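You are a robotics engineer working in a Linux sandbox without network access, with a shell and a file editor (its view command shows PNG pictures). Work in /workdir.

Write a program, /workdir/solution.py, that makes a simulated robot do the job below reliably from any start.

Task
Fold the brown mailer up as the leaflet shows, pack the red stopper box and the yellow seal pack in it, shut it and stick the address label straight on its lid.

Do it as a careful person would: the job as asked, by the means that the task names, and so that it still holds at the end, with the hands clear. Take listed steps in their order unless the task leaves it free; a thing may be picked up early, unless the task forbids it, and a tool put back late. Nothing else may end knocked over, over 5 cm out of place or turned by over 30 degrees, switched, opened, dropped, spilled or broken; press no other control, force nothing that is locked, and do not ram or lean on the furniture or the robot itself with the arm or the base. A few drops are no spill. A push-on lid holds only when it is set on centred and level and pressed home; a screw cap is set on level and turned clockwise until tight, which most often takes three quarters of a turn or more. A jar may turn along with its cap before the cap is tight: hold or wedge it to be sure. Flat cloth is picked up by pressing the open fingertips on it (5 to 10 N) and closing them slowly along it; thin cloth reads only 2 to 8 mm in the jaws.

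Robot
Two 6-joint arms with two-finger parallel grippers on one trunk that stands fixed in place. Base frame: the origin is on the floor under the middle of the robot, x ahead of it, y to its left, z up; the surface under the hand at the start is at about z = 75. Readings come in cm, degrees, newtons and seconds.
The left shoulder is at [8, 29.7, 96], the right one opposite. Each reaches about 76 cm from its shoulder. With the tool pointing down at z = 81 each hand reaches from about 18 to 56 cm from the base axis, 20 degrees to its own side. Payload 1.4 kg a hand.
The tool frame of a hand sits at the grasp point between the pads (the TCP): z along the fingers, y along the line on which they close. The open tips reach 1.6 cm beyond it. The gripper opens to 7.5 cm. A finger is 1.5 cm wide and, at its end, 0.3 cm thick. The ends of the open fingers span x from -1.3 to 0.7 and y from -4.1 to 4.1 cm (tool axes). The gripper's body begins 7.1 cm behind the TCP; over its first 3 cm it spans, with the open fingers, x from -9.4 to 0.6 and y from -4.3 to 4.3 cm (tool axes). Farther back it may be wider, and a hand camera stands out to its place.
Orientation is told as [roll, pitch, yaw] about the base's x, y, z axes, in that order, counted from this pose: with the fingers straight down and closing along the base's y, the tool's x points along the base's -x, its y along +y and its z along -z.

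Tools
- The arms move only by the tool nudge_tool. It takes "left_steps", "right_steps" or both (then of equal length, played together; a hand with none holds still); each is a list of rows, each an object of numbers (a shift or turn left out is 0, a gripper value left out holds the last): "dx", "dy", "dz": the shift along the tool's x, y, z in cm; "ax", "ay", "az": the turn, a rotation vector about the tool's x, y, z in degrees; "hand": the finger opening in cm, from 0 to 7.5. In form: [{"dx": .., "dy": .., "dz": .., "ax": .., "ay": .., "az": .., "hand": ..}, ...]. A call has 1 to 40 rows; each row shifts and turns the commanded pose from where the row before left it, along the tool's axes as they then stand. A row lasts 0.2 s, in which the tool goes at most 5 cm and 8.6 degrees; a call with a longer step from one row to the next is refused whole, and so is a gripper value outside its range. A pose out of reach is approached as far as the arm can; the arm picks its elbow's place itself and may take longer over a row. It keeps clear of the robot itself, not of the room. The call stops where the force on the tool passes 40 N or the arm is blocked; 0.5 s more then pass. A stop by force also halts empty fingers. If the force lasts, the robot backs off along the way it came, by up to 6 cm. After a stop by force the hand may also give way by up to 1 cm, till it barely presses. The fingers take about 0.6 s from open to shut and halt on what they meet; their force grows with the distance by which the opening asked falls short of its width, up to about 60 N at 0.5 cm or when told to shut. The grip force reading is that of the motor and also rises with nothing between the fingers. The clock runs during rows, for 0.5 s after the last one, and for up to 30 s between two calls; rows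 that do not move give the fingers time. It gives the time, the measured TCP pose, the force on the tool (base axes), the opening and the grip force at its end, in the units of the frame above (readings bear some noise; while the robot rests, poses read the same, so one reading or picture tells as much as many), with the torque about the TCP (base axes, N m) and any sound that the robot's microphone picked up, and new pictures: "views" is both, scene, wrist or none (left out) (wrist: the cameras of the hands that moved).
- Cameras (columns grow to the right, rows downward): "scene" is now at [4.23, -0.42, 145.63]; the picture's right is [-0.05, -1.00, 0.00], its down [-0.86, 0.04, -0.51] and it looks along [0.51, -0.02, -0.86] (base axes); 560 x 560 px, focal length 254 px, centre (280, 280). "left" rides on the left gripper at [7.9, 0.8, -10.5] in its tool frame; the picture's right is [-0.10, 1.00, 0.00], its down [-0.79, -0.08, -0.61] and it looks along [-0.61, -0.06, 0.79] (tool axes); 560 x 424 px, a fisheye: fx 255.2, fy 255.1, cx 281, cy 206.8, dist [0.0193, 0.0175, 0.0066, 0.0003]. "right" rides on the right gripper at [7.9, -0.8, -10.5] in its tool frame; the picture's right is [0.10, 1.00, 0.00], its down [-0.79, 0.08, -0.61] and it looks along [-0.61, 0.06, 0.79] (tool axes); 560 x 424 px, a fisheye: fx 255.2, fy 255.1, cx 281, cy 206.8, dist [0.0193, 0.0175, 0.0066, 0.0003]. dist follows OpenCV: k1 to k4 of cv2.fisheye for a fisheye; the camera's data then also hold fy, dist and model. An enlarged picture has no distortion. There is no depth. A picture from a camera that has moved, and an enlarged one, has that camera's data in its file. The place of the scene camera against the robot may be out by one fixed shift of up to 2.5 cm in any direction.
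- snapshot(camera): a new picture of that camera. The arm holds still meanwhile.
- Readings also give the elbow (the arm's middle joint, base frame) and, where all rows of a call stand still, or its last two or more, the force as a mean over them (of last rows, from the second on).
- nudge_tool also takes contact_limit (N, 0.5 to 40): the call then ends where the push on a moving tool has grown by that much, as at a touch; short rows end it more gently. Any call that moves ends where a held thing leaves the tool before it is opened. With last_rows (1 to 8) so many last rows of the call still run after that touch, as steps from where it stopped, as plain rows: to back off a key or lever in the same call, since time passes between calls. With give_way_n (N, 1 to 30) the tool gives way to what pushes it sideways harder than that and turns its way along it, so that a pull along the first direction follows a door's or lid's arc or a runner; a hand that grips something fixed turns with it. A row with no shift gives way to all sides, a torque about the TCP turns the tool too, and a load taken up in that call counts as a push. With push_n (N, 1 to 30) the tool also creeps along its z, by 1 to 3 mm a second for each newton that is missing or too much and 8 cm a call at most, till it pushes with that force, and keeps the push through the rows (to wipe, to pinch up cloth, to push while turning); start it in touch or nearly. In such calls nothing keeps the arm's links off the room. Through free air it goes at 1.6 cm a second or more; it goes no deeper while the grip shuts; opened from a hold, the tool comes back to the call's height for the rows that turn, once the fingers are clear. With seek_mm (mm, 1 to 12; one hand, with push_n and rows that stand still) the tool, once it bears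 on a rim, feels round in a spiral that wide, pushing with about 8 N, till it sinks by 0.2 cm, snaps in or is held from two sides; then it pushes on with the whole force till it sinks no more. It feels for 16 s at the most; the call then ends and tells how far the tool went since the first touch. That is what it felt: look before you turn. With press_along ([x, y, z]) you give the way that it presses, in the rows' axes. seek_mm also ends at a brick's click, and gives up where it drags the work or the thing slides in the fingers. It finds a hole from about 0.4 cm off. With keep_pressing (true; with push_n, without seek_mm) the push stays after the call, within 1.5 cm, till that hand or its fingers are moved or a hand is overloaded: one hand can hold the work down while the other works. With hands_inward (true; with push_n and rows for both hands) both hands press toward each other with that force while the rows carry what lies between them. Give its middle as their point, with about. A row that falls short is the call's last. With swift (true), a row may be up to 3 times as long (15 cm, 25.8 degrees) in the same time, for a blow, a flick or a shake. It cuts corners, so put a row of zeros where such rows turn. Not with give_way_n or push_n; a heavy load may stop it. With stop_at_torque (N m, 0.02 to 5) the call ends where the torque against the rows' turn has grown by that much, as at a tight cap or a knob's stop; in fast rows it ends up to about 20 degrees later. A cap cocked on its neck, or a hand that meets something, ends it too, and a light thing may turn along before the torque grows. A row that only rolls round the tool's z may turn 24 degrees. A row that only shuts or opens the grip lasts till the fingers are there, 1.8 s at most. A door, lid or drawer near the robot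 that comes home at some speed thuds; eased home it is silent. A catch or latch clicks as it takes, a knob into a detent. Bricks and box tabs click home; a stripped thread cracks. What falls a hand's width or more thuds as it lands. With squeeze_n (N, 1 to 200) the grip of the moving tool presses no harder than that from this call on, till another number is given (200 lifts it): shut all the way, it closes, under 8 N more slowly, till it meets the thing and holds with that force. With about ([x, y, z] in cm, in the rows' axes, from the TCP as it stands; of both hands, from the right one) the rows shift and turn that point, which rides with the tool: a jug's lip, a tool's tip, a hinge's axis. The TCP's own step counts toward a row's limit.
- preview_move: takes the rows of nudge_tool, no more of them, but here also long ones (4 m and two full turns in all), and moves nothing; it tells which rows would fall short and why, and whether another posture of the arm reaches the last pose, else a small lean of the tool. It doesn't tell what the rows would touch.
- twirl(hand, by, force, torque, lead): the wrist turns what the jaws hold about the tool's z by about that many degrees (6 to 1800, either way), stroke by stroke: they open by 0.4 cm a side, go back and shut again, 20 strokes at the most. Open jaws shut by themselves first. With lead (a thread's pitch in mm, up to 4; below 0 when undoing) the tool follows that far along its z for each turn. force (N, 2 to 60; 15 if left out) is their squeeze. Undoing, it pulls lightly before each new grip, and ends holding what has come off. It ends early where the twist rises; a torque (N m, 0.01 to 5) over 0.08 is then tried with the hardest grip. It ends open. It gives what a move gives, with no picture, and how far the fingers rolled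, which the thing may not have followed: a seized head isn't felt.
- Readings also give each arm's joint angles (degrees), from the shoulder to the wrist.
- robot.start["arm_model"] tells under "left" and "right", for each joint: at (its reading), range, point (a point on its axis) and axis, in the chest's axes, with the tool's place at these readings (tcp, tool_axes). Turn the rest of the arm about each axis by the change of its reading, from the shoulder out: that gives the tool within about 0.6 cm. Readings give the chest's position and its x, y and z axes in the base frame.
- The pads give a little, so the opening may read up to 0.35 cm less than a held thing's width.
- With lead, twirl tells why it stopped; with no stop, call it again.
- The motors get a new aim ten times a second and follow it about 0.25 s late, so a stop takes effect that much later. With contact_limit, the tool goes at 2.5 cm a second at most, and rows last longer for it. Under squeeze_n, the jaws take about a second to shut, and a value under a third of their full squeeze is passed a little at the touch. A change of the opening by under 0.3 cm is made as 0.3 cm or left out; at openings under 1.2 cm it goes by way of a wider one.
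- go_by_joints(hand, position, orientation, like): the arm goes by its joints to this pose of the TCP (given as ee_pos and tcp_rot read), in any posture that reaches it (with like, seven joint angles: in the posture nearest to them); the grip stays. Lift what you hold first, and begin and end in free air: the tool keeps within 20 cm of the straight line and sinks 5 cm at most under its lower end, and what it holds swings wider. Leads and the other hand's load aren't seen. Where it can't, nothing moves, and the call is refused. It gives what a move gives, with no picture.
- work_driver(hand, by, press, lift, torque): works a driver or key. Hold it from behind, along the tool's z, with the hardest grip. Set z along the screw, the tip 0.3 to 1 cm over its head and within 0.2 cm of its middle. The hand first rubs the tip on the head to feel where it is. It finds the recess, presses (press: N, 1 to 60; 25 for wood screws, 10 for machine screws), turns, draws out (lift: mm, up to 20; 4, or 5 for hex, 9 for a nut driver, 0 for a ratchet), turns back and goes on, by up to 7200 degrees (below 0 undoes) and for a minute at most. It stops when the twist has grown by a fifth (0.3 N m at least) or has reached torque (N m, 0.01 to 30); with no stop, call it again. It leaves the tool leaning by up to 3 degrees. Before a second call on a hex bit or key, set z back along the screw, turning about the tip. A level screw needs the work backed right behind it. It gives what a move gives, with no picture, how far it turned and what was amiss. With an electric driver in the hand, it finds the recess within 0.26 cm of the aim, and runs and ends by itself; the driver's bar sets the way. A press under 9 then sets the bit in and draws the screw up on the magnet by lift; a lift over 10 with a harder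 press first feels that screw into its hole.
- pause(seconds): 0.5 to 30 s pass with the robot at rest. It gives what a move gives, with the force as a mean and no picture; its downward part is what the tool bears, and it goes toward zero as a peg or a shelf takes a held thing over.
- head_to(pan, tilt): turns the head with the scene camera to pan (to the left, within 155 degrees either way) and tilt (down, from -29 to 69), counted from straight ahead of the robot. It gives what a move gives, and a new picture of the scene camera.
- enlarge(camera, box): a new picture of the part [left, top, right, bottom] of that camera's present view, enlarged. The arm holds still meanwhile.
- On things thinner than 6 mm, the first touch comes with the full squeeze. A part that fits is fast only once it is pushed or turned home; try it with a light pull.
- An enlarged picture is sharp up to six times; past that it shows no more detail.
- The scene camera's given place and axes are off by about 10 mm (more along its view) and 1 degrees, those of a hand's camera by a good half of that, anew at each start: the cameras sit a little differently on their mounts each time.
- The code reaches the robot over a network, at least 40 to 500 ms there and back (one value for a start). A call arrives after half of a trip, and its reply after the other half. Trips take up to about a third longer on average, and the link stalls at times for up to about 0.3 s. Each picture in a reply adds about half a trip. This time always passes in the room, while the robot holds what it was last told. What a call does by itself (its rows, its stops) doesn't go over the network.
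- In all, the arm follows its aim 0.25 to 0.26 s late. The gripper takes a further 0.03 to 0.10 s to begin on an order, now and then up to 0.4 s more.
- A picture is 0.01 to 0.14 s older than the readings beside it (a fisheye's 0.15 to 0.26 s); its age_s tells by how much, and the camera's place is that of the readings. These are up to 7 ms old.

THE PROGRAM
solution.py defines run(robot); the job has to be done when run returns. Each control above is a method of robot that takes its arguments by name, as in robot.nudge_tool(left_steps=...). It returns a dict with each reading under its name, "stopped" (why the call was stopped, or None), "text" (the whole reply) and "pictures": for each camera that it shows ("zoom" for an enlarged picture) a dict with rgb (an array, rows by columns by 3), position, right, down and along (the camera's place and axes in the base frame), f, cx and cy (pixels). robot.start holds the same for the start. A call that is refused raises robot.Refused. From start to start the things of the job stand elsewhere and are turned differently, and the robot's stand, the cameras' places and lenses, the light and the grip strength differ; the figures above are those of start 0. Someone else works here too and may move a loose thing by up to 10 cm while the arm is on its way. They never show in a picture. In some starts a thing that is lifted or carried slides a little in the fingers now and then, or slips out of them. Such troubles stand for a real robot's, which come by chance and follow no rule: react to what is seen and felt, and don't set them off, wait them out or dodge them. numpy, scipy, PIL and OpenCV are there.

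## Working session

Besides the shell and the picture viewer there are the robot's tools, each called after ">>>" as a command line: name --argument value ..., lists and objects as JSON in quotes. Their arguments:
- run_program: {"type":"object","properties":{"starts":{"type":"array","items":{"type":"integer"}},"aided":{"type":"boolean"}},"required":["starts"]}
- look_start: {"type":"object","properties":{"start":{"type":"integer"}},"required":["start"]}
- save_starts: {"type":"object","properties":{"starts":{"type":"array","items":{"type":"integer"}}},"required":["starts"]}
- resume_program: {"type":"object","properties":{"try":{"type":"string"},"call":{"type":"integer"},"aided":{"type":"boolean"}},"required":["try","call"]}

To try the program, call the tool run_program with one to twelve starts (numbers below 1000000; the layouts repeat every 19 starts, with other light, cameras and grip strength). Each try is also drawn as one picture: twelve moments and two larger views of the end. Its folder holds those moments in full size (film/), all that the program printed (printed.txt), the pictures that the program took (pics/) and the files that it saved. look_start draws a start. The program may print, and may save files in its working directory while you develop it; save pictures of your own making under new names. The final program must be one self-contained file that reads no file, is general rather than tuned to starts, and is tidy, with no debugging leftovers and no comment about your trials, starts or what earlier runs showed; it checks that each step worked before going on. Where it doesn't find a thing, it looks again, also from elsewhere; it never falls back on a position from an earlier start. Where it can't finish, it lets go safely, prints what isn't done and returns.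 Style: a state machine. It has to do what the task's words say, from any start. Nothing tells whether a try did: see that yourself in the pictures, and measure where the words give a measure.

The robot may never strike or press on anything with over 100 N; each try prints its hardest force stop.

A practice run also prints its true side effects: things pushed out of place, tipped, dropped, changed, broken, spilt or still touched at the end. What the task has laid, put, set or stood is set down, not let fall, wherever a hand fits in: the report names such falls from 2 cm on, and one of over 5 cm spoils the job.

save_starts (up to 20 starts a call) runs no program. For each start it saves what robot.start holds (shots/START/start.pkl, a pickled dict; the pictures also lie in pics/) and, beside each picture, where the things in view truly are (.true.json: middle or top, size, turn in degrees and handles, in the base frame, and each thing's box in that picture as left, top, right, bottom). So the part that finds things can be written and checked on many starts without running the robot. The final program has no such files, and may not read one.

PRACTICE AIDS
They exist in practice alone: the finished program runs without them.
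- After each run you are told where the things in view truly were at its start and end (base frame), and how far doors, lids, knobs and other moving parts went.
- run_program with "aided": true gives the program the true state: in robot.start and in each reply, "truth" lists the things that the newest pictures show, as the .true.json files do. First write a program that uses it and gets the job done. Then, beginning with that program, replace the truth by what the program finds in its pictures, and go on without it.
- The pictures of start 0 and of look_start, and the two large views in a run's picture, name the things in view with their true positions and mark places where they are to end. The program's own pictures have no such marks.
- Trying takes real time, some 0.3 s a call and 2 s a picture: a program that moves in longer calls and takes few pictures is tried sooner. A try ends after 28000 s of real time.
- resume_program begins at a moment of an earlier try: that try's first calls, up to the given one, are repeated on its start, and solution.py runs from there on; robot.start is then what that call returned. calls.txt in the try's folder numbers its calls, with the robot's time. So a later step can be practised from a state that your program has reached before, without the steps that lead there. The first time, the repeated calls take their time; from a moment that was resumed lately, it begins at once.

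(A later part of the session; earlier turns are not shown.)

View /tmp/m0.png

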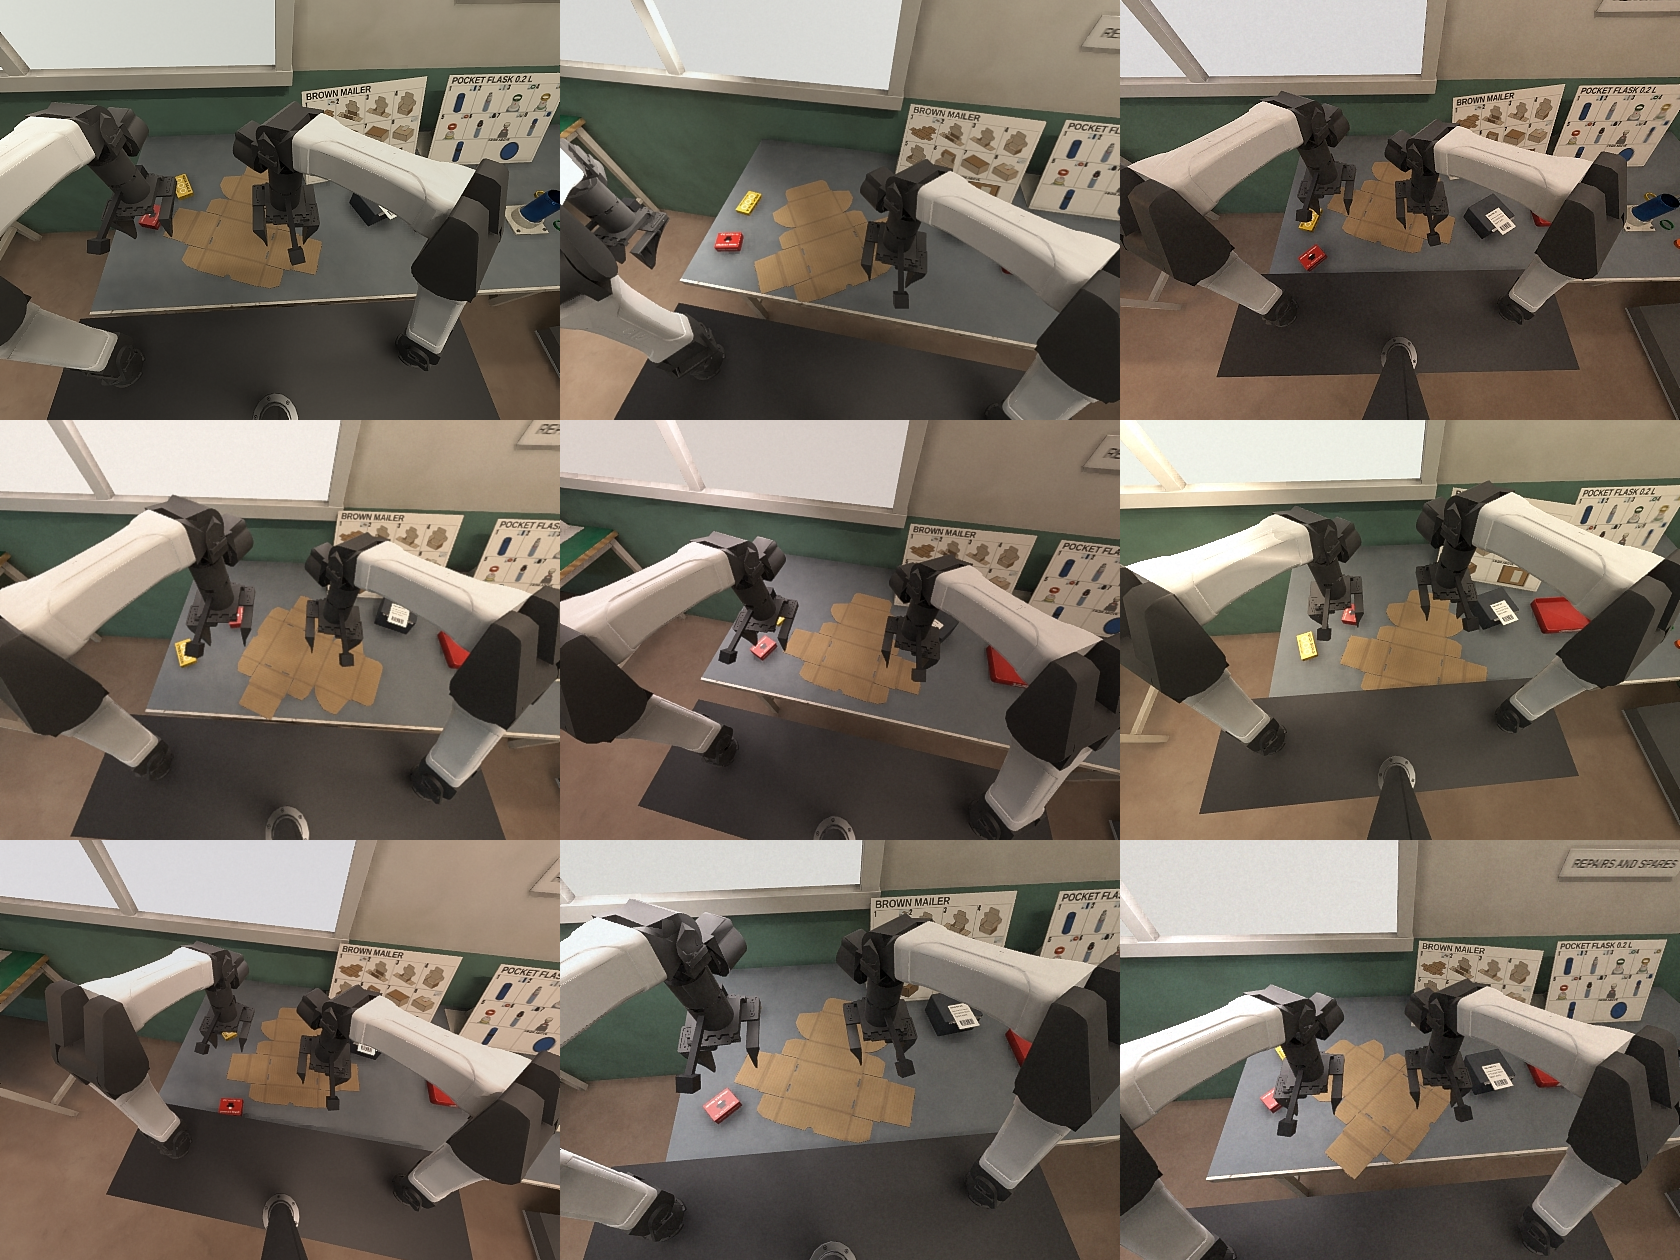

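>>> run_program --starts '[16]'

```text
start 16: the program ran to its end; ended at 8 s after 10 calls; force stops 0; side effects: none; picture: runs/002_start16/film.png
truly, at the start (base frame, cm): brown mailer middle [43.1, -3.4, 75.1], turned -90.0 degrees; red stopper box middle [47.7, 32.6, 76.4], turned -5.0 degrees; brown mailer inside top [43.5, -3.4, 75.3], turned -90.0 degrees; yellow seal pack middle [66.2, 35.9, 75.9], turned 152.0 degrees; address label middle [50.5, -35.8, 82.5], turned -76.0 degrees; brown mailer right front ear middle [33.5, -15.7, 75.1], turned to -0.0 degrees (shut 90.0, open 0.0); brown mailer left front ear middle [33.5, 8.8, 75.1], turned to -0.0 degrees (shut 90.0, open 0.0); brown mailer front wall middle [33.4, -3.4, 75.1], turned to 0.0 degrees (shut 90.0, open 0.0); brown mailer left wall top middle [43.1, 13.9, 75.1], turned to 0.0 degrees (shut 90.0, open 0.0); brown mailer right outer wall middle [43.1, -16.8, 75.1], turned to 0.0 degrees (shut 90.0, open 0.0); brown mailer left inner wall middle [43.1, 17.7, 75.1], turned to 0.0 degrees (shut 90.0, open 0.0); brown mailer left outer wall middle [43.1, 10.0, 75.1], turned to 0.0 degrees (shut 90.0, open 0.0); brown mailer right wall top middle [43.0, -20.7, 75.1], turned to 0.0 degrees (shut 90.0, open 0.0); brown mailer right inner wall middle [43.0, -24.5, 75.1], turned to 0.0 degrees (shut 90.0, open 0.0); brown mailer right back ear middle [52.6, -15.7, 75.1], turned to 0.0 degrees (shut 90.0, open 0.0); brown mailer left back ear middle [52.7, 8.8, 75.1], turned to 0.0 degrees (shut 90.0, open 0.0)
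truly, at the end (base frame, cm): brown mailer middle [43.1, -3.4, 75.1], turned -90.0 degrees; red stopper box middle [47.7, 32.6, 76.4], turned -5.0 degrees; brown mailer inside top [43.5, -3.4, 75.3], turned -90.0 degrees; yellow seal pack middle [66.2, 35.9, 75.9], turned 152.0 degrees; address label middle [50.5, -35.8, 82.5], turned -76.0 degrees; brown mailer right front ear middle [33.5, -15.7, 75.1], turned to -0.0 degrees (shut 90.0, open 0.0); brown mailer left front ear middle [33.5, 8.8, 75.1], turned to -0.0 degrees (shut 90.0, open 0.0); brown mailer front wall middle [33.4, -3.4, 75.1], turned to 0.0 degrees (shut 90.0, open 0.0); brown mailer left wall top middle [43.1, 13.9, 75.1], turned to 0.0 degrees (shut 90.0, open 0.0); brown mailer right outer wall middle [43.1, -16.8, 75.1], turned to 0.0 degrees (shut 90.0, open 0.0); brown mailer left inner wall middle [43.1, 17.7, 75.1], turned to 0.0 degrees (shut 90.0, open 0.0); brown mailer left outer wall middle [43.1, 10.0, 75.1], turned to 0.0 degrees (shut 90.0, open 0.0); brown mailer right wall top middle [43.0, -20.7, 75.1], turned to 0.0 degrees (shut 90.0, open 0.0); brown mailer right inner wall middle [43.0, -24.5, 75.1], turned to 0.0 degrees (shut 90.0, open 0.0); brown mailer right back ear middle [52.6, -15.7, 75.1], turned to 0.0 degrees (shut 90.0, open 0.0); brown mailer left back ear middle [52.7, 8.8, 75.1], turned to 0.0 degrees (shut 90.0, open 0.0)
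truly, parts that move: brown mailer right front ear turns from 90 (shut) to 0 (open) degrees: -0 at the start, -0 to -0 on the way, -0 at the end; brown mailer left front ear turns from 90 (shut) to 0 (open) degrees: -0 at the start, -0 to -0 on the way, -0 at the end; brown mailer front wall turns from 90 (shut) to 0 (open) degrees: 0 at the start, 0 to 0 on the way, 0 at the end; brown mailer left wall top turns from 90 (shut) to 0 (open) degrees: 0 at the start, 0 to 0 on the way, 0 at the end; brown mailer right outer wall turns from 90 (shut) to 0 (open) degrees: 0 at the start, 0 to 0 on the way, 0 at the end; brown mailer left inner wall turns from 90 (shut) to 0 (open) degrees: 0 at the start, 0 to 0 on the way, 0 at the end; brown mailer left outer wall turns from 90 (shut) to 0 (open) degrees: 0 at the start, 0 to 0 on the way, 0 at the end; brown mailer right wall top turns from 90 (shut) to 0 (open) degrees: 0 at the start, 0 to 0 on the way, 0 at the end
ref it found no way there; nothing moved
ref it found no way there; nothing moved
time: 2.0
left_ee_pos: [30.16, 14.12, 96.5]
left_tcp_rot: [-0.2, 0.3, -0.1]
left_ft_force: [-0.3, 0.0, -0.9]
left_moment: [-0.01, 0.02, -0.03]
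left_opening: 7.5
left_grasp_force: 0.1
left_joint angles: [28.9, 12.1, 0.0, 94.6, 73.5, 89.7, 28.8]
left_elbow: [12.62, 26.41, 121.8]
right_ee_pos: [30.31, -13.58, 96.53]
right_tcp_rot: [0.2, 0.4, 0.3]
right_ft_force: [0.1, 0.4, 0.4]
right_moment: [-0.01, -0.03, -0.03]
right_opening: 7.5
right_grasp_force: 0.1
right_joint angles: [29.6, 13.1, 0.0, 93.3, 73.8, 89.7, 29.4]
right_elbow: [13.01, -26.0, 121.68]
chest position: [-0.0, 0.01, 95.99]
chest axes: [[1.0, 0.0, 0.0], [0.0, 1.0, 0.0], [0.0, 0.0, 1.0]]
head pan, tilt: [-0.1, 55.1]
dict_keys(['stopped', 'text', 'time', 'left_ee_pos', 'left_tcp_rot', 'left_ft_force', 'left_moment', 'left_opening', 'left_grasp_force', 'left_joint angles', 'left_elbow', 'right_ee_pos', 'right_tcp_rot', 'right_ft_force', 'right_moment', 'right_opening', 'right_grasp_force', 'right_joint angles', 'right_elbow', 'chest position', 'chest axes', 'head pan, tilt', 'pictures'])
{'position': array([  6.58,  -3.01, 149.06]), 'right': array([-0.26  , -0.9656,  0.    ]), 'down': array([-0.6197,  0.1669, -0.7669]), 'along': array([ 0.7405, -0.1994, -0.6418]), 'f': 1349.1, 'cx': -62.2, 'cy': 124.4, 'age_s': 0.12, 'rgb': (560, 560, 3)}
```

```bash
cd /workdir; ls -R runs/002_start16; cat runs/002_start16/calls.txt
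```

```text
runs/002_start16:
calls.txt
film
film.png
pics
printed.txt
solution.py

runs/002_start16/film:
00_0s.png
01_0s.png
02_2s.png
03_2s.png
04_2s.png
05_2s.png
06_4s.png
07_4s.png
08_4s.png
09_4s.png
10_8s.png
11_8s.png

runs/002_start16/pics:
000_left.json
000_left.png
000_right.json
000_right.png
000_scene.json
000_scene.png
003_scene.json
003_scene.png
004_zoom.json
004_zoom.png
005_scene.json
005_scene.png
006_zoom.json
006_zoom.png
007_zoom.json
007_zoom.png
008_zoom.json
008_zoom.png
009_zoom.json
009_zoom.png
010_zoom.json
010_zoom.png
1 2.0 s head_to
2 2.7 s enlarge
3 4.5 s head_to
4 5.0 s enlarge
5 5.6 s enlarge
6 6.2 s enlarge
7 6.8 s enlarge
8 7.4 s enlarge
```

View /workdir/runs/002_start16/film.png

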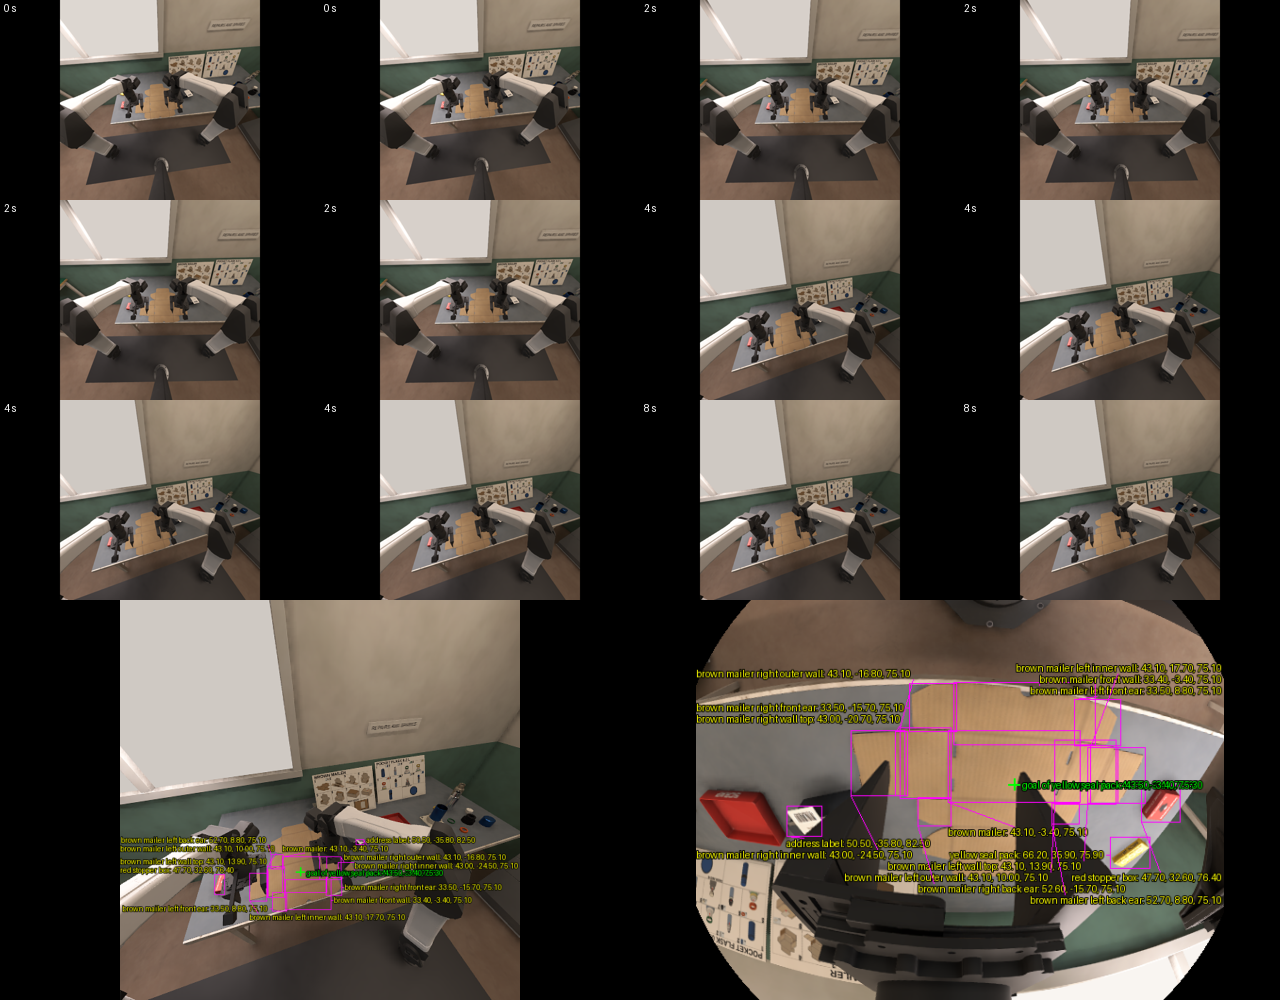

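```bash
cd /workdir; cat > solution.py <<'E'
import numpy as np
from scipy.spatial.transform import Rotation as Ro
R0=np.diag([-1.,1,-1])
def rot(rpy): return Ro.from_euler('xyz',rpy,degrees=True).as_matrix()@R0
def rows(p,R,p1,R1,n):
    out=[];rv=Ro.from_matrix(R.T@R1).as_rotvec()/n
    for i in range(n):
        d=R.T@(np.array(p1)-p)/n
        out.append(dict(dx=d[0],dy=d[1],dz=d[2],ax=np.degrees(rv[0]),ay=np.degrees(rv[1]),az=np.degrees(rv[2])))
        R=R@Ro.from_rotvec(rv).as_matrix()
    return [{k:float(v) for k,v in o.items()} for o in out]
def run(robot):
    s=robot.start
    L=rows(np.array(s['left_ee_pos']),rot(s['left_tcp_rot']),[15,55,97],rot([0,0,60]),15)
    R=rows(np.array(s['right_ee_pos']),rot(s['right_tcp_rot']),[15,-55,97],rot([0,0,-60]),15)
    r=robot.nudge_tool(left_steps=L,right_steps=R)
    print(r['text'])
    r=robot.head_to(pan=0,tilt=55)
    robot.enlarge(camera='scene',box=[170,150,390,370])
    r=robot.head_to(pan=-15,tilt=42)
    robot.enlarge(camera='scene',box=[240,205,380,345])
    for b in ([255,210,315,270],[300,205,360,265],[255,250,315,310],[300,245,360,305]):
        r=robot.enlarge(camera='scene',box=b)
    robot.enlarge(camera='scene',box=[300,290,400,390])
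E
```

```text
(no output)
```

>>> run_program --starts '[16]'

```text
start 16: the program ran to its end; ended at 12 s after 10 calls; force stops 0; side effects: none; picture: runs/003_start16/film.png
truly, at the start (base frame, cm): brown mailer middle [43.1, -3.4, 75.1], turned -90.0 degrees; red stopper box middle [47.7, 32.6, 76.4], turned -5.0 degrees; brown mailer inside top [43.5, -3.4, 75.3], turned -90.0 degrees; yellow seal pack middle [66.2, 35.9, 75.9], turned 152.0 degrees; address label middle [50.5, -35.8, 82.5], turned -76.0 degrees; brown mailer right front ear middle [33.5, -15.7, 75.1], turned to -0.0 degrees (shut 90.0, open 0.0); brown mailer left front ear middle [33.5, 8.8, 75.1], turned to -0.0 degrees (shut 90.0, open 0.0); brown mailer front wall middle [33.4, -3.4, 75.1], turned to 0.0 degrees (shut 90.0, open 0.0); brown mailer left wall top middle [43.1, 13.9, 75.1], turned to 0.0 degrees (shut 90.0, open 0.0); brown mailer right outer wall middle [43.1, -16.8, 75.1], turned to 0.0 degrees (shut 90.0, open 0.0); brown mailer left inner wall middle [43.1, 17.7, 75.1], turned to 0.0 degrees (shut 90.0, open 0.0); brown mailer left outer wall middle [43.1, 10.0, 75.1], turned to 0.0 degrees (shut 90.0, open 0.0); brown mailer right wall top middle [43.0, -20.7, 75.1], turned to 0.0 degrees (shut 90.0, open 0.0); brown mailer right inner wall middle [43.0, -24.5, 75.1], turned to 0.0 degrees (shut 90.0, open 0.0); brown mailer right back ear middle [52.6, -15.7, 75.1], turned to 0.0 degrees (shut 90.0, open 0.0); brown mailer left back ear middle [52.7, 8.8, 75.1], turned to 0.0 degrees (shut 90.0, open 0.0)
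truly, at the end (base frame, cm): brown mailer middle [43.1, -3.4, 75.1], turned -90.0 degrees; red stopper box middle [47.7, 32.6, 76.4], turned -5.0 degrees; brown mailer inside top [43.5, -3.4, 75.3], turned -90.0 degrees; yellow seal pack middle [66.2, 35.9, 75.9], turned 152.0 degrees; address label middle [50.5, -35.8, 82.5], turned -76.0 degrees
truly, parts that move: brown mailer right front ear turns from 90 (shut) to 0 (open) degrees: -0 at the start, -0 to -0 on the way, -0 at the end; brown mailer left front ear turns from 90 (shut) to 0 (open) degrees: -0 at the start, -0 to -0 on the way, -0 at the end; brown mailer front wall turns from 90 (shut) to 0 (open) degrees: 0 at the start, 0 to 0 on the way, 0 at the end; brown mailer left wall top turns from 90 (shut) to 0 (open) degrees: 0 at the start, 0 to 0 on the way, 0 at the end; brown mailer right outer wall turns from 90 (shut) to 0 (open) degrees: 0 at the start, 0 to 0 on the way, 0 at the end; brown mailer left inner wall turns from 90 (shut) to 0 (open) degrees: 0 at the start, 0 to 0 on the way, 0 at the end; brown mailer left outer wall turns from 90 (shut) to 0 (open) degrees: 0 at the start, 0 to 0 on the way, 0 at the end; brown mailer right wall top turns from 90 (shut) to 0 (open) degrees: 0 at the start, 0 to 0 on the way, 0 at the end
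time: 3.8
left_ee_pos: [14.95, 54.93, 97.04]
left_tcp_rot: [0.2, -0.3, 60.0]
left_ft_force: [-1.2, -2.0, -0.8]
left_moment: [0.04, -0.02, -0.03]
left_opening: 7.5
left_grasp_force: 0.1
left_joint angles: [-68.7, 7.6, 0.0, 98.6, 73.5, 90.2, -8.7]
left_elbow: [7.99, 35.1, 122.2]
right_ee_pos: [14.92, -54.89, 97.08]
right_tcp_rot: [-0.1, -0.1, -59.9]
right_ft_force: [-1.1, 1.3, -1.4]
right_moment: [-0.03, 0.02, 0.01]
right_opening: 7.5
right_grasp_force: 0.0
right_joint angles: [-68.7, 7.7, 0.0, 98.4, 73.8, 90.1, -8.8]
right_elbow: [8.0, -35.2, 122.2]
left joints allow a turn about the tool's z of: [110.0, -130.0]
right joints allow a turn about the tool's z of: [130.0, -110.0]
chest position: [-0.0, 0.01, 95.99]
chest axes: [[1.0, 0.0, 0.0], [0.0, 1.0, 0.0], [0.0, 0.0, 1.0]]
head pan, tilt: [-5.9, 57.9]
```

```bash
cd /workdir; ls runs/003_start16/pics; python3 -c "
from PIL import Image
import glob
f=sorted(glob.glob('runs/003_start16/pics/*zoom.png'))
W=Image.new('RGB',(1680,1120))
for i,x in enumerate([f[0],f[1],f[6]]): W.paste(Image.open(x),(i*560,0))
W.crop((0,0,1680,560)).save('/tmp/a.png')
W=Image.new('RGB',(1120,1120))
for i,x in enumerate(f[2:6]): W.paste(Image.open(x),(i%2*560,i//2*560))
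W.save('/tmp/b.png')
"
```

```text
000_left.json
000_left.png
000_right.json
000_right.png
000_scene.json
000_scene.png
002_scene.json
002_scene.png
003_zoom.json
003_zoom.png
004_scene.json
004_scene.png
005_zoom.json
005_zoom.png
006_zoom.json
006_zoom.png
007_zoom.json
007_zoom.png
008_zoom.json
008_zoom.png
009_zoom.json
009_zoom.png
010_zoom.json
010_zoom.png
```

View /tmp/a.png

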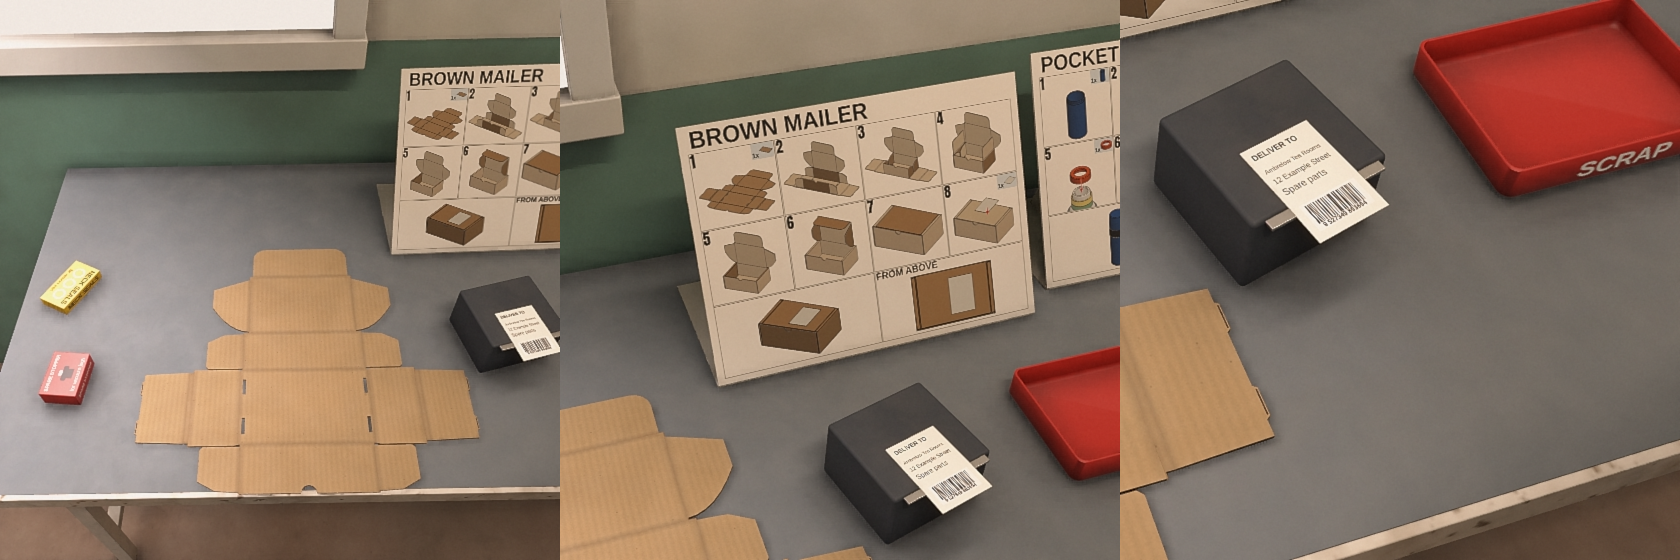

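View /tmp/b.png

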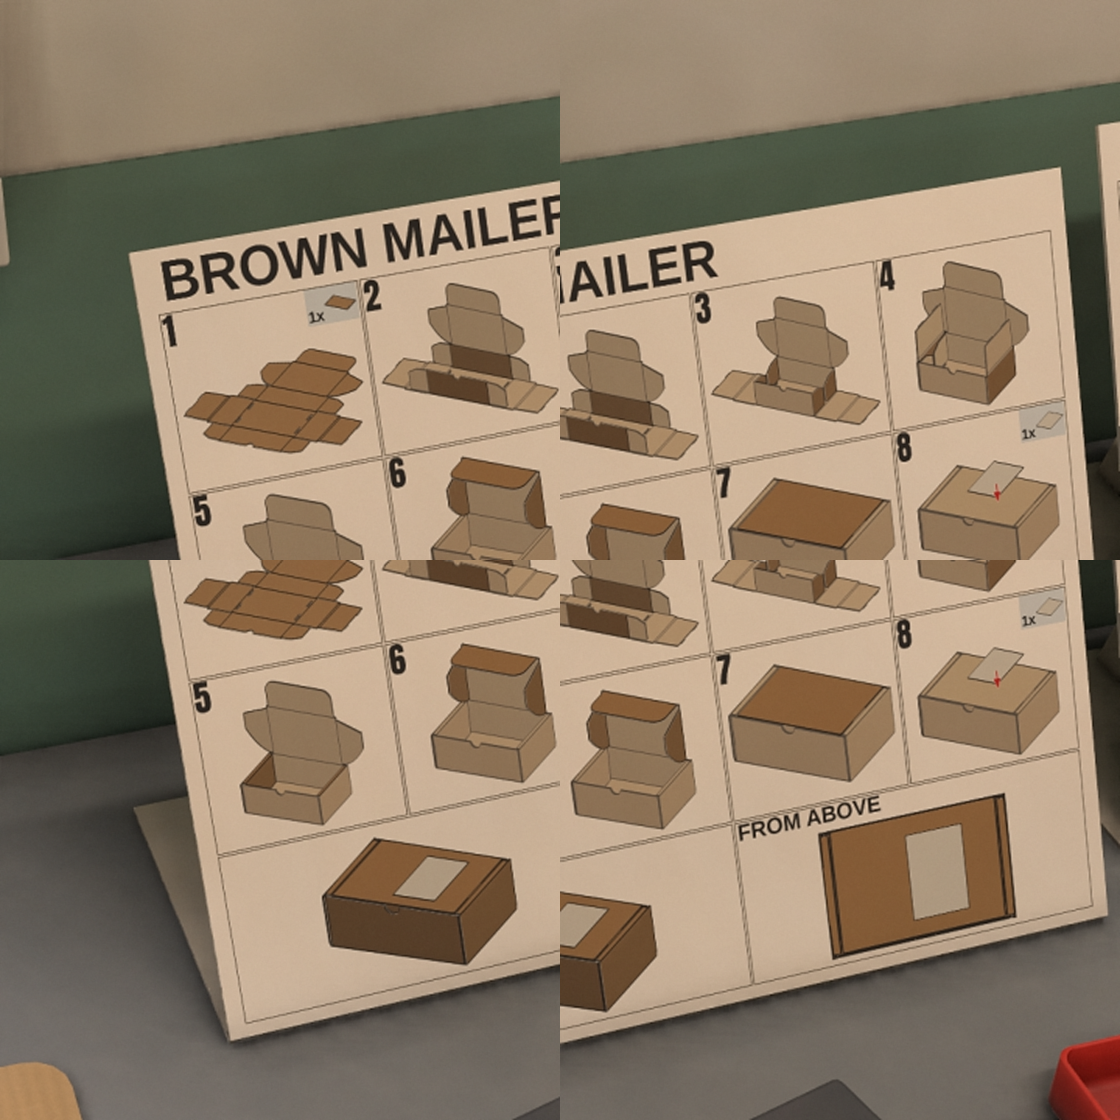

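```bash
cd /workdir; cat > geo.py <<'E'
import json,pickle,numpy as np,collections
acc=collections.defaultdict(list)
for s in range(19):
    th={}
    for c in ['scene','left','right']:
        for t in json.load(open(f'shots/{s}/pics/000_{c}.true.json'))['things']: th[t['name']]=t
    m=th['brown mailer'];c=np.array(m['centre'][:2])
    l=np.array(th['brown mailer left inner wall']['centre'][:2]) if 'brown mailer left inner wall' in th else None
    a=np.radians(m['yaw']+90)
    if 'brown mailer right inner wall' in th and l is not None:
        d=l-np.array(th['brown mailer right inner wall']['centre'][:2]); a=np.arctan2(d[1],d[0])-np.pi/2
    R=np.array([[np.cos(a),np.sin(a)],[-np.sin(a),np.cos(a)]])
    for n,t in th.items():
        if 'pivot' in t:
            acc[n].append(np.r_[R@(t['centre'][:2]-c),R@(t['pivot'][:2]-c),R@(t['handles'][0][:2]-c) if 'handles' in t else [0,0],t['shut_open']])
for n,v in sorted(acc.items()): print(n,len(v),np.round(np.mean(v,0),2))
E
python3 geo.py
cat > kin.py <<'E'
import numpy as np,pickle
from scipy.spatial.transform import Rotation as Ro
def zero(m):
    P=np.array(m['point']);A=np.array(m['axis']);t=np.array(m['tcp']);X=np.array(m['tool_axes']).T
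    for i in range(7):
        if i==2: continue
        R=Ro.from_rotvec(-A[i]*np.radians(m['at'][i])).as_matrix()
        P[i+1:]=(P[i+1:]-P[i])@R.T+P[i];A[i+1:]=A[i+1:]@R.T;t=R@(t-P[i])+P[i];X=R@X
    return P,A,t,X
for s in (0,5):
  st=pickle.load(open(f'shots/{s}/start.pkl','rb'))
  for h in ('left','right'):
    for x in zero(st['arm_model'][h]): print(np.round(x,3).tolist())
E
python3 kin.py
```

```text
brown mailer back wall 14 [ 9.70e+00 -1.00e-02  6.14e+00 -0.00e+00  0.00e+00  0.00e+00  9.00e+01
  0.00e+00]
brown mailer front wall 15 [-9.66e+00 -1.00e-02 -6.16e+00 -0.00e+00  0.00e+00  0.00e+00  9.00e+01
  0.00e+00]
brown mailer left back ear 14 [ 9.59 12.24  9.77  9.46  9.17 14.43 90.    0.  ]
brown mailer left front ear 16 [-9.57 12.25 -9.78  9.48 -9.19 14.43 90.    0.  ]
brown mailer left inner wall 14 [1.000e-02 2.110e+01 1.000e-02 1.759e+01 0.000e+00 2.383e+01 9.000e+01
 0.000e+00]
brown mailer left lid wing 3 [19.3  11.31 19.06  8.64 20.53 14.05 90.    0.  ]
brown mailer left outer wall 17 [ 0.   13.38  0.    9.83  0.    0.   90.    0.  ]
brown mailer left wall top 15 [ 0.   17.28  0.   16.92  0.    0.   90.    0.  ]
brown mailer lid 4 [ 1.921e+01 -1.000e-01  1.323e+01 -6.000e-02  0.000e+00  0.000e+00
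  9.000e+01  0.000e+00]
brown mailer right back ear 16 [  9.56 -12.26   9.77  -9.49   9.17 -14.44  90.     0.  ]
brown mailer right front ear 18 [ -9.56 -12.26  -9.77  -9.5   -9.16 -14.46  90.     0.  ]
brown mailer right inner wall 17 [ 1.000e-02 -2.111e+01 -0.000e+00 -1.761e+01  0.000e+00 -2.385e+01
  9.000e+01  0.000e+00]
brown mailer right lid wing 6 [ 19.24 -11.38  19.05  -8.72  20.44 -14.12  90.     0.  ]
brown mailer right outer wall 19 [ 1.000e-02 -1.339e+01 -1.000e-02 -9.830e+00  0.000e+00  0.000e+00
  9.000e+01  0.000e+00]
brown mailer right wall top 18 [-0.000e+00 -1.728e+01 -1.000e-02 -1.693e+01  0.000e+00  0.000e+00
  9.000e+01  0.000e+00]
brown mailer tuck flap 2 [28.37 -0.14 25.24 -0.1  30.82 -0.11 90.    0.  ]
[[6.0, 30.0, -4.09], [7.999, 29.998, 0.0], [7.999, 29.998, 0.0], [7.999, 29.996, 26.4], [2.004, 29.994, 50.899], [-1.946, 29.997, 58.296], [2.006, 26.463, 58.292]]
[[0.0, 0.0, -1.0], [-0.0, 1.0, 0.0], [0.0, 0.0, 0.0], [-0.0, 1.0, -0.0], [-0.0, 1.0, 0.0], [-1.0, -0.0, 0.0], [-0.0, 1.0, -0.0]]
[6.401, 13.365, 58.296]
[[1.0, 0.0, 0.0], [0.0, 0.0, -1.0], [-0.0, 1.0, 0.0]]
[[6.0, -30.0, -4.09], [8.001, -29.995, 0.0], [8.001, -29.995, 0.0], [7.995, -29.999, 26.401], [1.991, -29.997, 50.901], [-1.963, -30.001, 58.309], [1.988, -26.48, 58.312]]
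[[0.0, 0.0, 1.0], [-0.0, 1.0, 0.0], [0.0, 0.0, 0.0], [-0.0, 1.0, 0.0], [-0.0, 1.0, -0.0], [1.0, -0.0, 0.0], [0.0, 1.0, 0.0]]
[6.395, -13.379, 58.306]
[[1.0, 0.0, 0.0], [-0.0, 0.0, 1.0], [0.0, -1.0, 0.0]]
[[6.0, 30.0, -4.09], [7.998, 29.993, -0.0], [7.998, 29.993, -0.0], [7.999, 29.997, 26.402], [1.995, 29.996, 50.907], [-1.944, 29.998, 58.31], [2.001, 26.472, 58.309]]
[[0.0, 0.0, -1.0], [-0.0, 1.0, 0.0], [0.0, 0.0, 0.0], [-0.0, 1.0, -0.0], [-0.0, 1.0, 0.0], [-1.0, -0.0, 0.0], [-0.0, 1.0, -0.0]]
[6.4, 13.368, 58.305]
[[1.0, 0.0, 0.0], [0.0, 0.0, -1.0], [-0.0, 1.0, 0.0]]
[[6.0, -30.0, -4.09], [7.996, -29.997, -0.0], [7.996, -29.997, -0.0], [7.999, -30.0, 26.398], [1.995, -29.995, 50.897], [-1.954, -30.005, 58.299], [1.993, -26.476, 58.29]]
[[0.0, 0.0, 1.0], [-0.0, 1.0, 0.0], [0.0, 0.0, 0.0], [-0.0, 1.0, 0.0], [-0.0, 1.0, 0.0], [1.0, 0.0, -0.0], [-0.0, 1.0, 0.0]]
[6.389, -13.377, 58.292]
[[1.0, -0.0, -0.0], [0.0, 0.0, 1.0], [-0.0, -1.0, 0.0]]
```

```bash
mkdir -p /workdir/dev && cd /workdir/dev && cat > core.py <<'E'
import numpy as np
import cv2
from scipy.spatial.transform import Rotation
from scipy.optimize import least_squares
from scipy import ndimage

SIDE = {"left": 1, "right": -1}
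OTHER = {"left": "right", "right": "left"}
DOWN = np.diag([-1.0, 1.0, -1.0])
EX, EY, EZ = np.eye(3)


def vec(*a):
    return np.array(a, float)


def unit(v):
    return np.asarray(v, float) / np.linalg.norm(v)


def turn(axis, degrees):
    return Rotation.from_rotvec(np.asarray(axis, float) * np.radians(degrees)).as_matrix()


def rotvec(R):
    return Rotation.from_matrix(R).as_rotvec(degrees=True)


def from_rotvec(v):
    return Rotation.from_rotvec(v, degrees=True).as_matrix()


def from_rpy(rpy):
    return Rotation.from_euler("xyz", rpy, degrees=True).as_matrix() @ DOWN


def to_rpy(R):
    return Rotation.from_matrix(R @ DOWN).as_euler("xyz", degrees=True)


def wrap(a):
    return (a + 180.0) % 360.0 - 180.0


def axes(z, x):
    """Tool axes with the fingers along z and the tool's x as near to x as can be."""
    z = unit(z)
    x = unit(np.asarray(x, float) - z * np.dot(x, z))
    return np.column_stack([x, np.cross(z, x), z])


JOINT_LOW = vec(-148, -88, 2, -88, 2, -118)
JOINT_HIGH = vec(173, 118, 175, 88, 178, 118)


def joints_for(hand, p, R):
    """Joint angles that put the TCP at p with axes R, and the least room (degrees) to a limit."""
    s = SIDE[hand]
    w = p - 16.63 * R[:, 2] - 4.4 * R[:, 0] - vec(6, 30 * s, 96)
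    az = np.arctan2(w[1], w[0])
    radial, lateral = vec(np.cos(az), np.sin(az), 0), vec(-np.sin(az), np.cos(az), 0)
    z = R[:, 2]
    q6 = np.arccos(np.clip(-s * z @ lateral, -1, 1))
    pitch = np.arctan2(z @ radial, z[2]) % (2 * np.pi)
    x0 = radial * np.cos(pitch) - EZ * np.sin(pitch)
    q7 = s * np.arctan2(-np.cross(x0, R[:, 0]) @ z, x0 @ R[:, 0])
    r, h = w @ radial - 2 - 7.4 * np.sin(pitch), w[2] - 7.4 * np.cos(pitch)
    upper, fore, bend = 26.4, np.hypot(24.5, 6), np.arctan2(6, 24.5)
    d = np.hypot(r, h)
    c = (d * d - upper ** 2 - fore ** 2) / (2 * upper * fore)
    elbow = np.arccos(np.clip(c, -1, 1))
    q2 = np.arctan2(r, h) - np.arctan2(fore * np.sin(elbow), upper + fore * np.cos(elbow))
    q4 = elbow + bend
    q = np.degrees([-s * az, q2, q4, pitch - q2 - q4, q6, q7])
    room = min((q - JOINT_LOW).min(), (JOINT_HIGH - q).min(), (upper + fore - d) * 10)
    return q, room


def chain(hand, q):
    """Points on and axes of the six joints, and the TCP's place and axes."""
    s = SIDE[hand]
    steps = (vec(6, 30 * s, 96), vec(2, 0, 0), vec(0, 0, 26.4), vec(-6, 0, 24.5), vec(0, 0, 7.4), vec(0, 0, 0))
    hinges = (-s * EZ, EY, EY, EY, -s * EX, EY)
    p, R, points, dirs = np.zeros(3), np.eye(3), [], []
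    for step, hinge, angle in zip(steps, hinges, q):
        p = p + R @ step
        points.append(p)
        dirs.append(R @ hinge)
        R = R @ turn(hinge, angle)
    return np.array(points), np.array(dirs), p + R @ vec(4.4, -16.63 * s, 0), R @ axes(-s * EY, EX)
E
cat > t_kin.py <<'E'
from core import *
import pickle
for s in (0,1,5,9,18):
    st=pickle.load(open(f'../shots/{s}/start.pkl','rb'))
    for h in SIDE:
        q,room=joints_for(h,np.array(st[h+'_ee_pos']),from_rpy(st[h+'_tcp_rot']))
        qq=np.delete(st[h+'_joint angles'],2)
        P,A,p,R=chain(h,qq)
        print(np.round(q-qq,1),round(room,1),np.round(p-st[h+'_ee_pos'],2),np.round(to_rpy(R)-st[h+'_tcp_rot'],1))
for h in SIDE:
  q=vec(20,30,80,40,60,30);P,A,p,R=chain(h,q);print(joints_for(h,p,R))
E
python3 t_kin.py
```

```text
[ 0.1  0.   0.  -0.1  0.1  0.1] 10.1 [-0.03  0.02  0.03] [-0.1  0.  -0. ]
[-0.  -0.1 -0.   0.   0.   0.1] 4.6 [-0.02  0.02 -0.04] [-0.   0.1  0.1]
[ 0.  0. -0. -0. -0.  0.] 16.3 [-0.02  0.01  0.  ] [0. 0. 0.]
[ 0.  -0.   0.1 -0.   0.   0. ] 13.1 [ 0.02 -0.    0.02] [0. 0. 0.]
[-0. -0. -0. -0.  0. -0.] 13.4 [-0.01 -0.01 -0.01] [ 0.  0. -0.]
[-0.   0.1 -0.1  0.   0.  -0. ] 5.5 [-0.05 -0.01  0.  ] [ 0.  0. -0.]
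[-0.  -0.1  0.  -0.   0.  -0. ] 16.7 [ 0.01 -0.03 -0.01] [-0.1  0.   0. ]
[ 0.1  0.  -0.1  0.1  0.   0.1] 11.3 [ 0.01 -0.02 -0.02] [ 0. -0.  0.]
[ 0.  -0.1  0.1 -0.1 -0.   0. ] 15.7 [-0.    0.02  0.  ] [-0.   0.1  0. ]
[ 0.  -0.   0.  -0.   0.1  0. ] 13.1 [0.   0.01 0.01] [0.1 0.  0. ]
(array([20., 30., 80., 40., 60., 30.]), np.float64(48.00000000000002))
(array([20., 30., 80., 40., 60., 30.]), np.float64(48.00000000000002))
```

```bash
cd /workdir/dev && cat > exp0.py <<'E'
import pickle,time
class Rig:
    def __init__(s,robot):
        s.robot=robot;s.now=robot.start;s.log=[]
        s.cmd={h:s.pose(h) for h in SIDE}
    def pose(s,h): return np.array(s.now[h+'_ee_pos']),from_rpy(s.now[h+'_tcp_rot'])
    def call(s,name,**k):
        t=time.time()
        s.now=getattr(s.robot,name)(**k)
        s.log.append((name,k,s.now,time.time()-t))
        return s.now
    def save(s): pickle.dump(s.log,open('log.pkl','wb'))
    def move(s,goals,speed=3.0,spin=7.0,**opt):
        # goals: hand -> list of (p,R,opening)
        m=max(len(g) for g in goals.values());rows={h:[] for h in goals}
        for k in range(m):
            n=1
            for h,g in goals.items():
                if k<len(g):
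                    p,R=s.cmd[h];n=max(n,np.linalg.norm(g[k][0]-p)/speed,np.linalg.norm(rotvec(R.T@g[k][1]))/spin)
            n=int(np.ceil(n))
            for h,g in goals.items():
                p,R=s.cmd[h];p1,R1,o=g[k] if k<len(g) else (p,R,None)
                rv=rotvec(R.T@R1)/n
                for i in range(n):
                    d=R.T@(p1-p)/n
                    row=dict(zip(('dx','dy','dz','ax','ay','az'),map(float,np.r_[d,rv])))
                    if o is not None: row['hand']=float(o)
                    rows[h].append(row);R=R@from_rotvec(rv)
                s.cmd[h]=(np.array(p1,float),R1)
        N=len(next(iter(rows.values())))
        for i in range(0,N,40):
            r=s.call('nudge_tool',**{h+'_steps':v[i:i+40] for h,v in rows.items()},**opt)
            if r['stopped']:
                print('STOPPED',r['stopped'])
                for h in goals: s.cmd[h]=s.pose(h)
                break
        for h in goals:
            p,R=s.pose(h)
            print(len(s.log),h,'t',r['time'],'at',np.round(p,2),'err',np.round(p-s.cmd[h][0],2),np.round(rotvec(R@s.cmd[h][1].T),1),'F',r[h+'_ft_force'],'o',r[h+'_opening'],'room',round(joints_for(h,p,R)[1]))
        return r
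    def zoom(s,p,size,cam='scene'):
        c=s.scene;d=np.array(p)-c['position']
        u=c['cx']+c['f']*(d@c['right'])/(d@c['along']);v=c['cy']+c['f']*(d@c['down'])/(d@c['along'])
        k=size/2*c['f']/(d@c['along'])
        return s.call('enlarge',camera='scene',box=[int(u-k),int(v-k),int(u-k)+int(2*k),int(v-k)+int(2*k)])
    def head(s,pan,tilt): s.scene=s.call('head_to',pan=pan,tilt=tilt)['pictures']['scene']
E
cat > e1.py <<'E'
def run(robot):
    g=Rig(robot)
    g.head(0,60)
    g.move({'left':[(vec(15,55,97),from_rpy([0,0,60]),None)]})
    cam=g.scene['position'];p=vec(32,4,100);v=unit(cam-p)
    z=unit(EY-v*(EY@v))
    R=axes(z,-np.cross(v,z))
    for R in (axes(z,np.cross(v,z)),axes(z,-v),axes(z,-np.cross(v,z)),axes(z,v)):
        print(joints_for('right',p,R))
    for a,o in ((0,7.5),(0,0),(90,0),(90,2),(90,7.5),(45,3)):
        R=axes(z,-np.cross(v,z))@turn(EZ,a)
        if joints_for('right',p,R)[1]<0: R=axes(z,-np.cross(v,z))@turn(EZ,-a)
        g.move({'right':[(p,R,o)]+[(p,R,o)]*4},views='wrist')
        g.zoom(p-R[:,2]*8,30);g.zoom(p-R[:,2]*2.5,12)
    g.save()
E
cat core.py exp0.py e1.py > ../solution.py
```

```text
(no output)
```

>>> run_program --starts '[16]' --aided true

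```text
start 16: the program ran to its end; ended at 29 s after 20 calls; force stops 0; side effects: none; picture: runs/004_start16/film.png
truly, at the start (base frame, cm): brown mailer middle [43.1, -3.4, 75.1], turned -90.0 degrees; red stopper box middle [47.7, 32.6, 76.4], turned -5.0 degrees; brown mailer inside top [43.5, -3.4, 75.3], turned -90.0 degrees; yellow seal pack middle [66.2, 35.9, 75.9], turned 152.0 degrees; address label middle [50.5, -35.8, 82.5], turned -76.0 degrees; brown mailer right front ear middle [33.5, -15.7, 75.1], turned to -0.0 degrees (shut 90.0, open 0.0); brown mailer left front ear middle [33.5, 8.8, 75.1], turned to -0.0 degrees (shut 90.0, open 0.0); brown mailer front wall middle [33.4, -3.4, 75.1], turned to 0.0 degrees (shut 90.0, open 0.0); brown mailer left wall top middle [43.1, 13.9, 75.1], turned to 0.0 degrees (shut 90.0, open 0.0); brown mailer right outer wall middle [43.1, -16.8, 75.1], turned to 0.0 degrees (shut 90.0, open 0.0); brown mailer left inner wall middle [43.1, 17.7, 75.1], turned to 0.0 degrees (shut 90.0, open 0.0); brown mailer left outer wall middle [43.1, 10.0, 75.1], turned to 0.0 degrees (shut 90.0, open 0.0); brown mailer right wall top middle [43.0, -20.7, 75.1], turned to 0.0 degrees (shut 90.0, open 0.0); brown mailer right inner wall middle [43.0, -24.5, 75.1], turned to 0.0 degrees (shut 90.0, open 0.0); brown mailer right back ear middle [52.6, -15.7, 75.1], turned to 0.0 degrees (shut 90.0, open 0.0); brown mailer left back ear middle [52.7, 8.8, 75.1], turned to 0.0 degrees (shut 90.0, open 0.0)
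truly, at the end (base frame, cm): brown mailer middle [43.1, -3.4, 75.1], turned -90.0 degrees; red stopper box middle [47.7, 32.6, 76.4], turned -5.0 degrees; brown mailer inside top [43.5, -3.4, 75.3], turned -90.0 degrees; yellow seal pack middle [66.2, 35.9, 75.9], turned 152.0 degrees; address label middle [50.5, -35.8, 82.5], turned -76.0 degrees; brown mailer right front ear middle [33.5, -15.7, 75.1], turned to -0.0 degrees (shut 90.0, open 0.0); brown mailer front wall middle [33.4, -3.4, 75.1], turned to 0.0 degrees (shut 90.0, open 0.0); brown mailer right outer wall middle [43.1, -16.8, 75.1], turned to 0.0 degrees (shut 90.0, open 0.0); brown mailer right wall top middle [43.0, -20.7, 75.1], turned to 0.0 degrees (shut 90.0, open 0.0); brown mailer left front ear middle [33.5, 8.8, 75.1], turned to -0.0 degrees (shut 90.0, open 0.0); brown mailer right inner wall middle [43.0, -24.5, 75.1], turned to 0.0 degrees (shut 90.0, open 0.0); brown mailer right back ear middle [52.6, -15.7, 75.1], turned to 0.0 degrees (shut 90.0, open 0.0); brown mailer back wall middle [52.8, -3.4, 75.1], turned to -0.0 degrees (shut 90.0, open 0.0); brown mailer left outer wall middle [43.1, 10.0, 75.1], turned to 0.0 degrees (shut 90.0, open 0.0); brown mailer left wall top middle [43.1, 13.9, 75.1], turned to 0.0 degrees (shut 90.0, open 0.0); brown mailer left back ear middle [52.7, 8.8, 75.1], turned to 0.0 degrees (shut 90.0, open 0.0)
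truly, parts that move: brown mailer right front ear turns from 90 (shut) to 0 (open) degrees: -0 at the start, -0 to -0 on the way, -0 at the end; brown mailer left front ear turns from 90 (shut) to 0 (open) degrees: -0 at the start, -0 to -0 on the way, -0 at the end; brown mailer front wall turns from 90 (shut) to 0 (open) degrees: 0 at the start, 0 to 0 on the way, 0 at the end; brown mailer left wall top turns from 90 (shut) to 0 (open) degrees: 0 at the start, 0 to 0 on the way, 0 at the end; brown mailer right outer wall turns from 90 (shut) to 0 (open) degrees: 0 at the start, 0 to 0 on the way, 0 at the end; brown mailer left inner wall turns from 90 (shut) to 0 (open) degrees: 0 at the start, 0 to 0 on the way, 0 at the end; brown mailer left outer wall turns from 90 (shut) to 0 (open) degrees: 0 at the start, 0 to 0 on the way, 0 at the end; brown mailer right wall top turns from 90 (shut) to 0 (open) degrees: 0 at the start, 0 to 0 on the way, 0 at the end
2 left t 5.4 at [15.02 54.94 97.02] err [ 0.02 -0.06  0.02] [ 0.3 -0.1  0.1] F [-0.9, -2.9, -2.0] o 7.5 room 15
(array([ 29.80705934,  23.19200466, 133.19303474, -74.27950239,
        27.77417013,  65.36746282]), np.float64(13.720497611831476))
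(array([ 35.04912434,  11.2488571 , 145.30038038, -73.30268651,
        32.97378265, -25.95370252]), np.float64(14.697313494980975))
(array([  37.25030779,   25.83772127,  149.63704777,  -91.85588041,
         35.16053751, -116.403096  ]), np.float64(-3.8558804059442195))
(array([ 31.51012743,  35.03801575, 136.68897309, -89.20397881,
        29.46195221, 154.89194226]), np.float64(-36.8919422586398))
3 right t 7.3 at [ 30.47 -10.18  97.11] err [ -1.53 -14.18  -2.89] [-23.5 -91.6  84.3] F [-0.8, -0.9, 0.0] o 7.5 room 0
6 right t 11.0 at [ 30.49 -10.16  97.06] err [ -1.51 -14.16  -2.94] [-23.5 -91.5  84.3] F [-0.6, 0.0, 0.3] o 0.0 room 0
9 right t 15.7 at [ 30.63 -10.27  96.94] err [ -1.37 -14.27  -3.06] [ -12.  -102.    89.7] F [0.6, 0.6, 0.2] o 0.0 room 2
12 right t 19.2 at [ 30.56 -10.21  96.94] err [ -1.44 -14.21  -3.06] [ -11.9 -102.    89.7] F [0.8, -0.5, -0.4] o 2.01 room 1
15 right t 22.9 at [ 30.46 -10.24  96.99] err [ -1.54 -14.24  -3.01] [ -11.8 -101.9   89.6] F [-0.2, -1.2, -0.7] o 7.5 room 1
18 right t 27.3 at [ 30.56 -10.2   97.09] err [ -1.44 -14.2   -2.91] [ -12.9 -101.    89.1] F [-0.9, -1.3, -0.5] o 3.06 room 1
```

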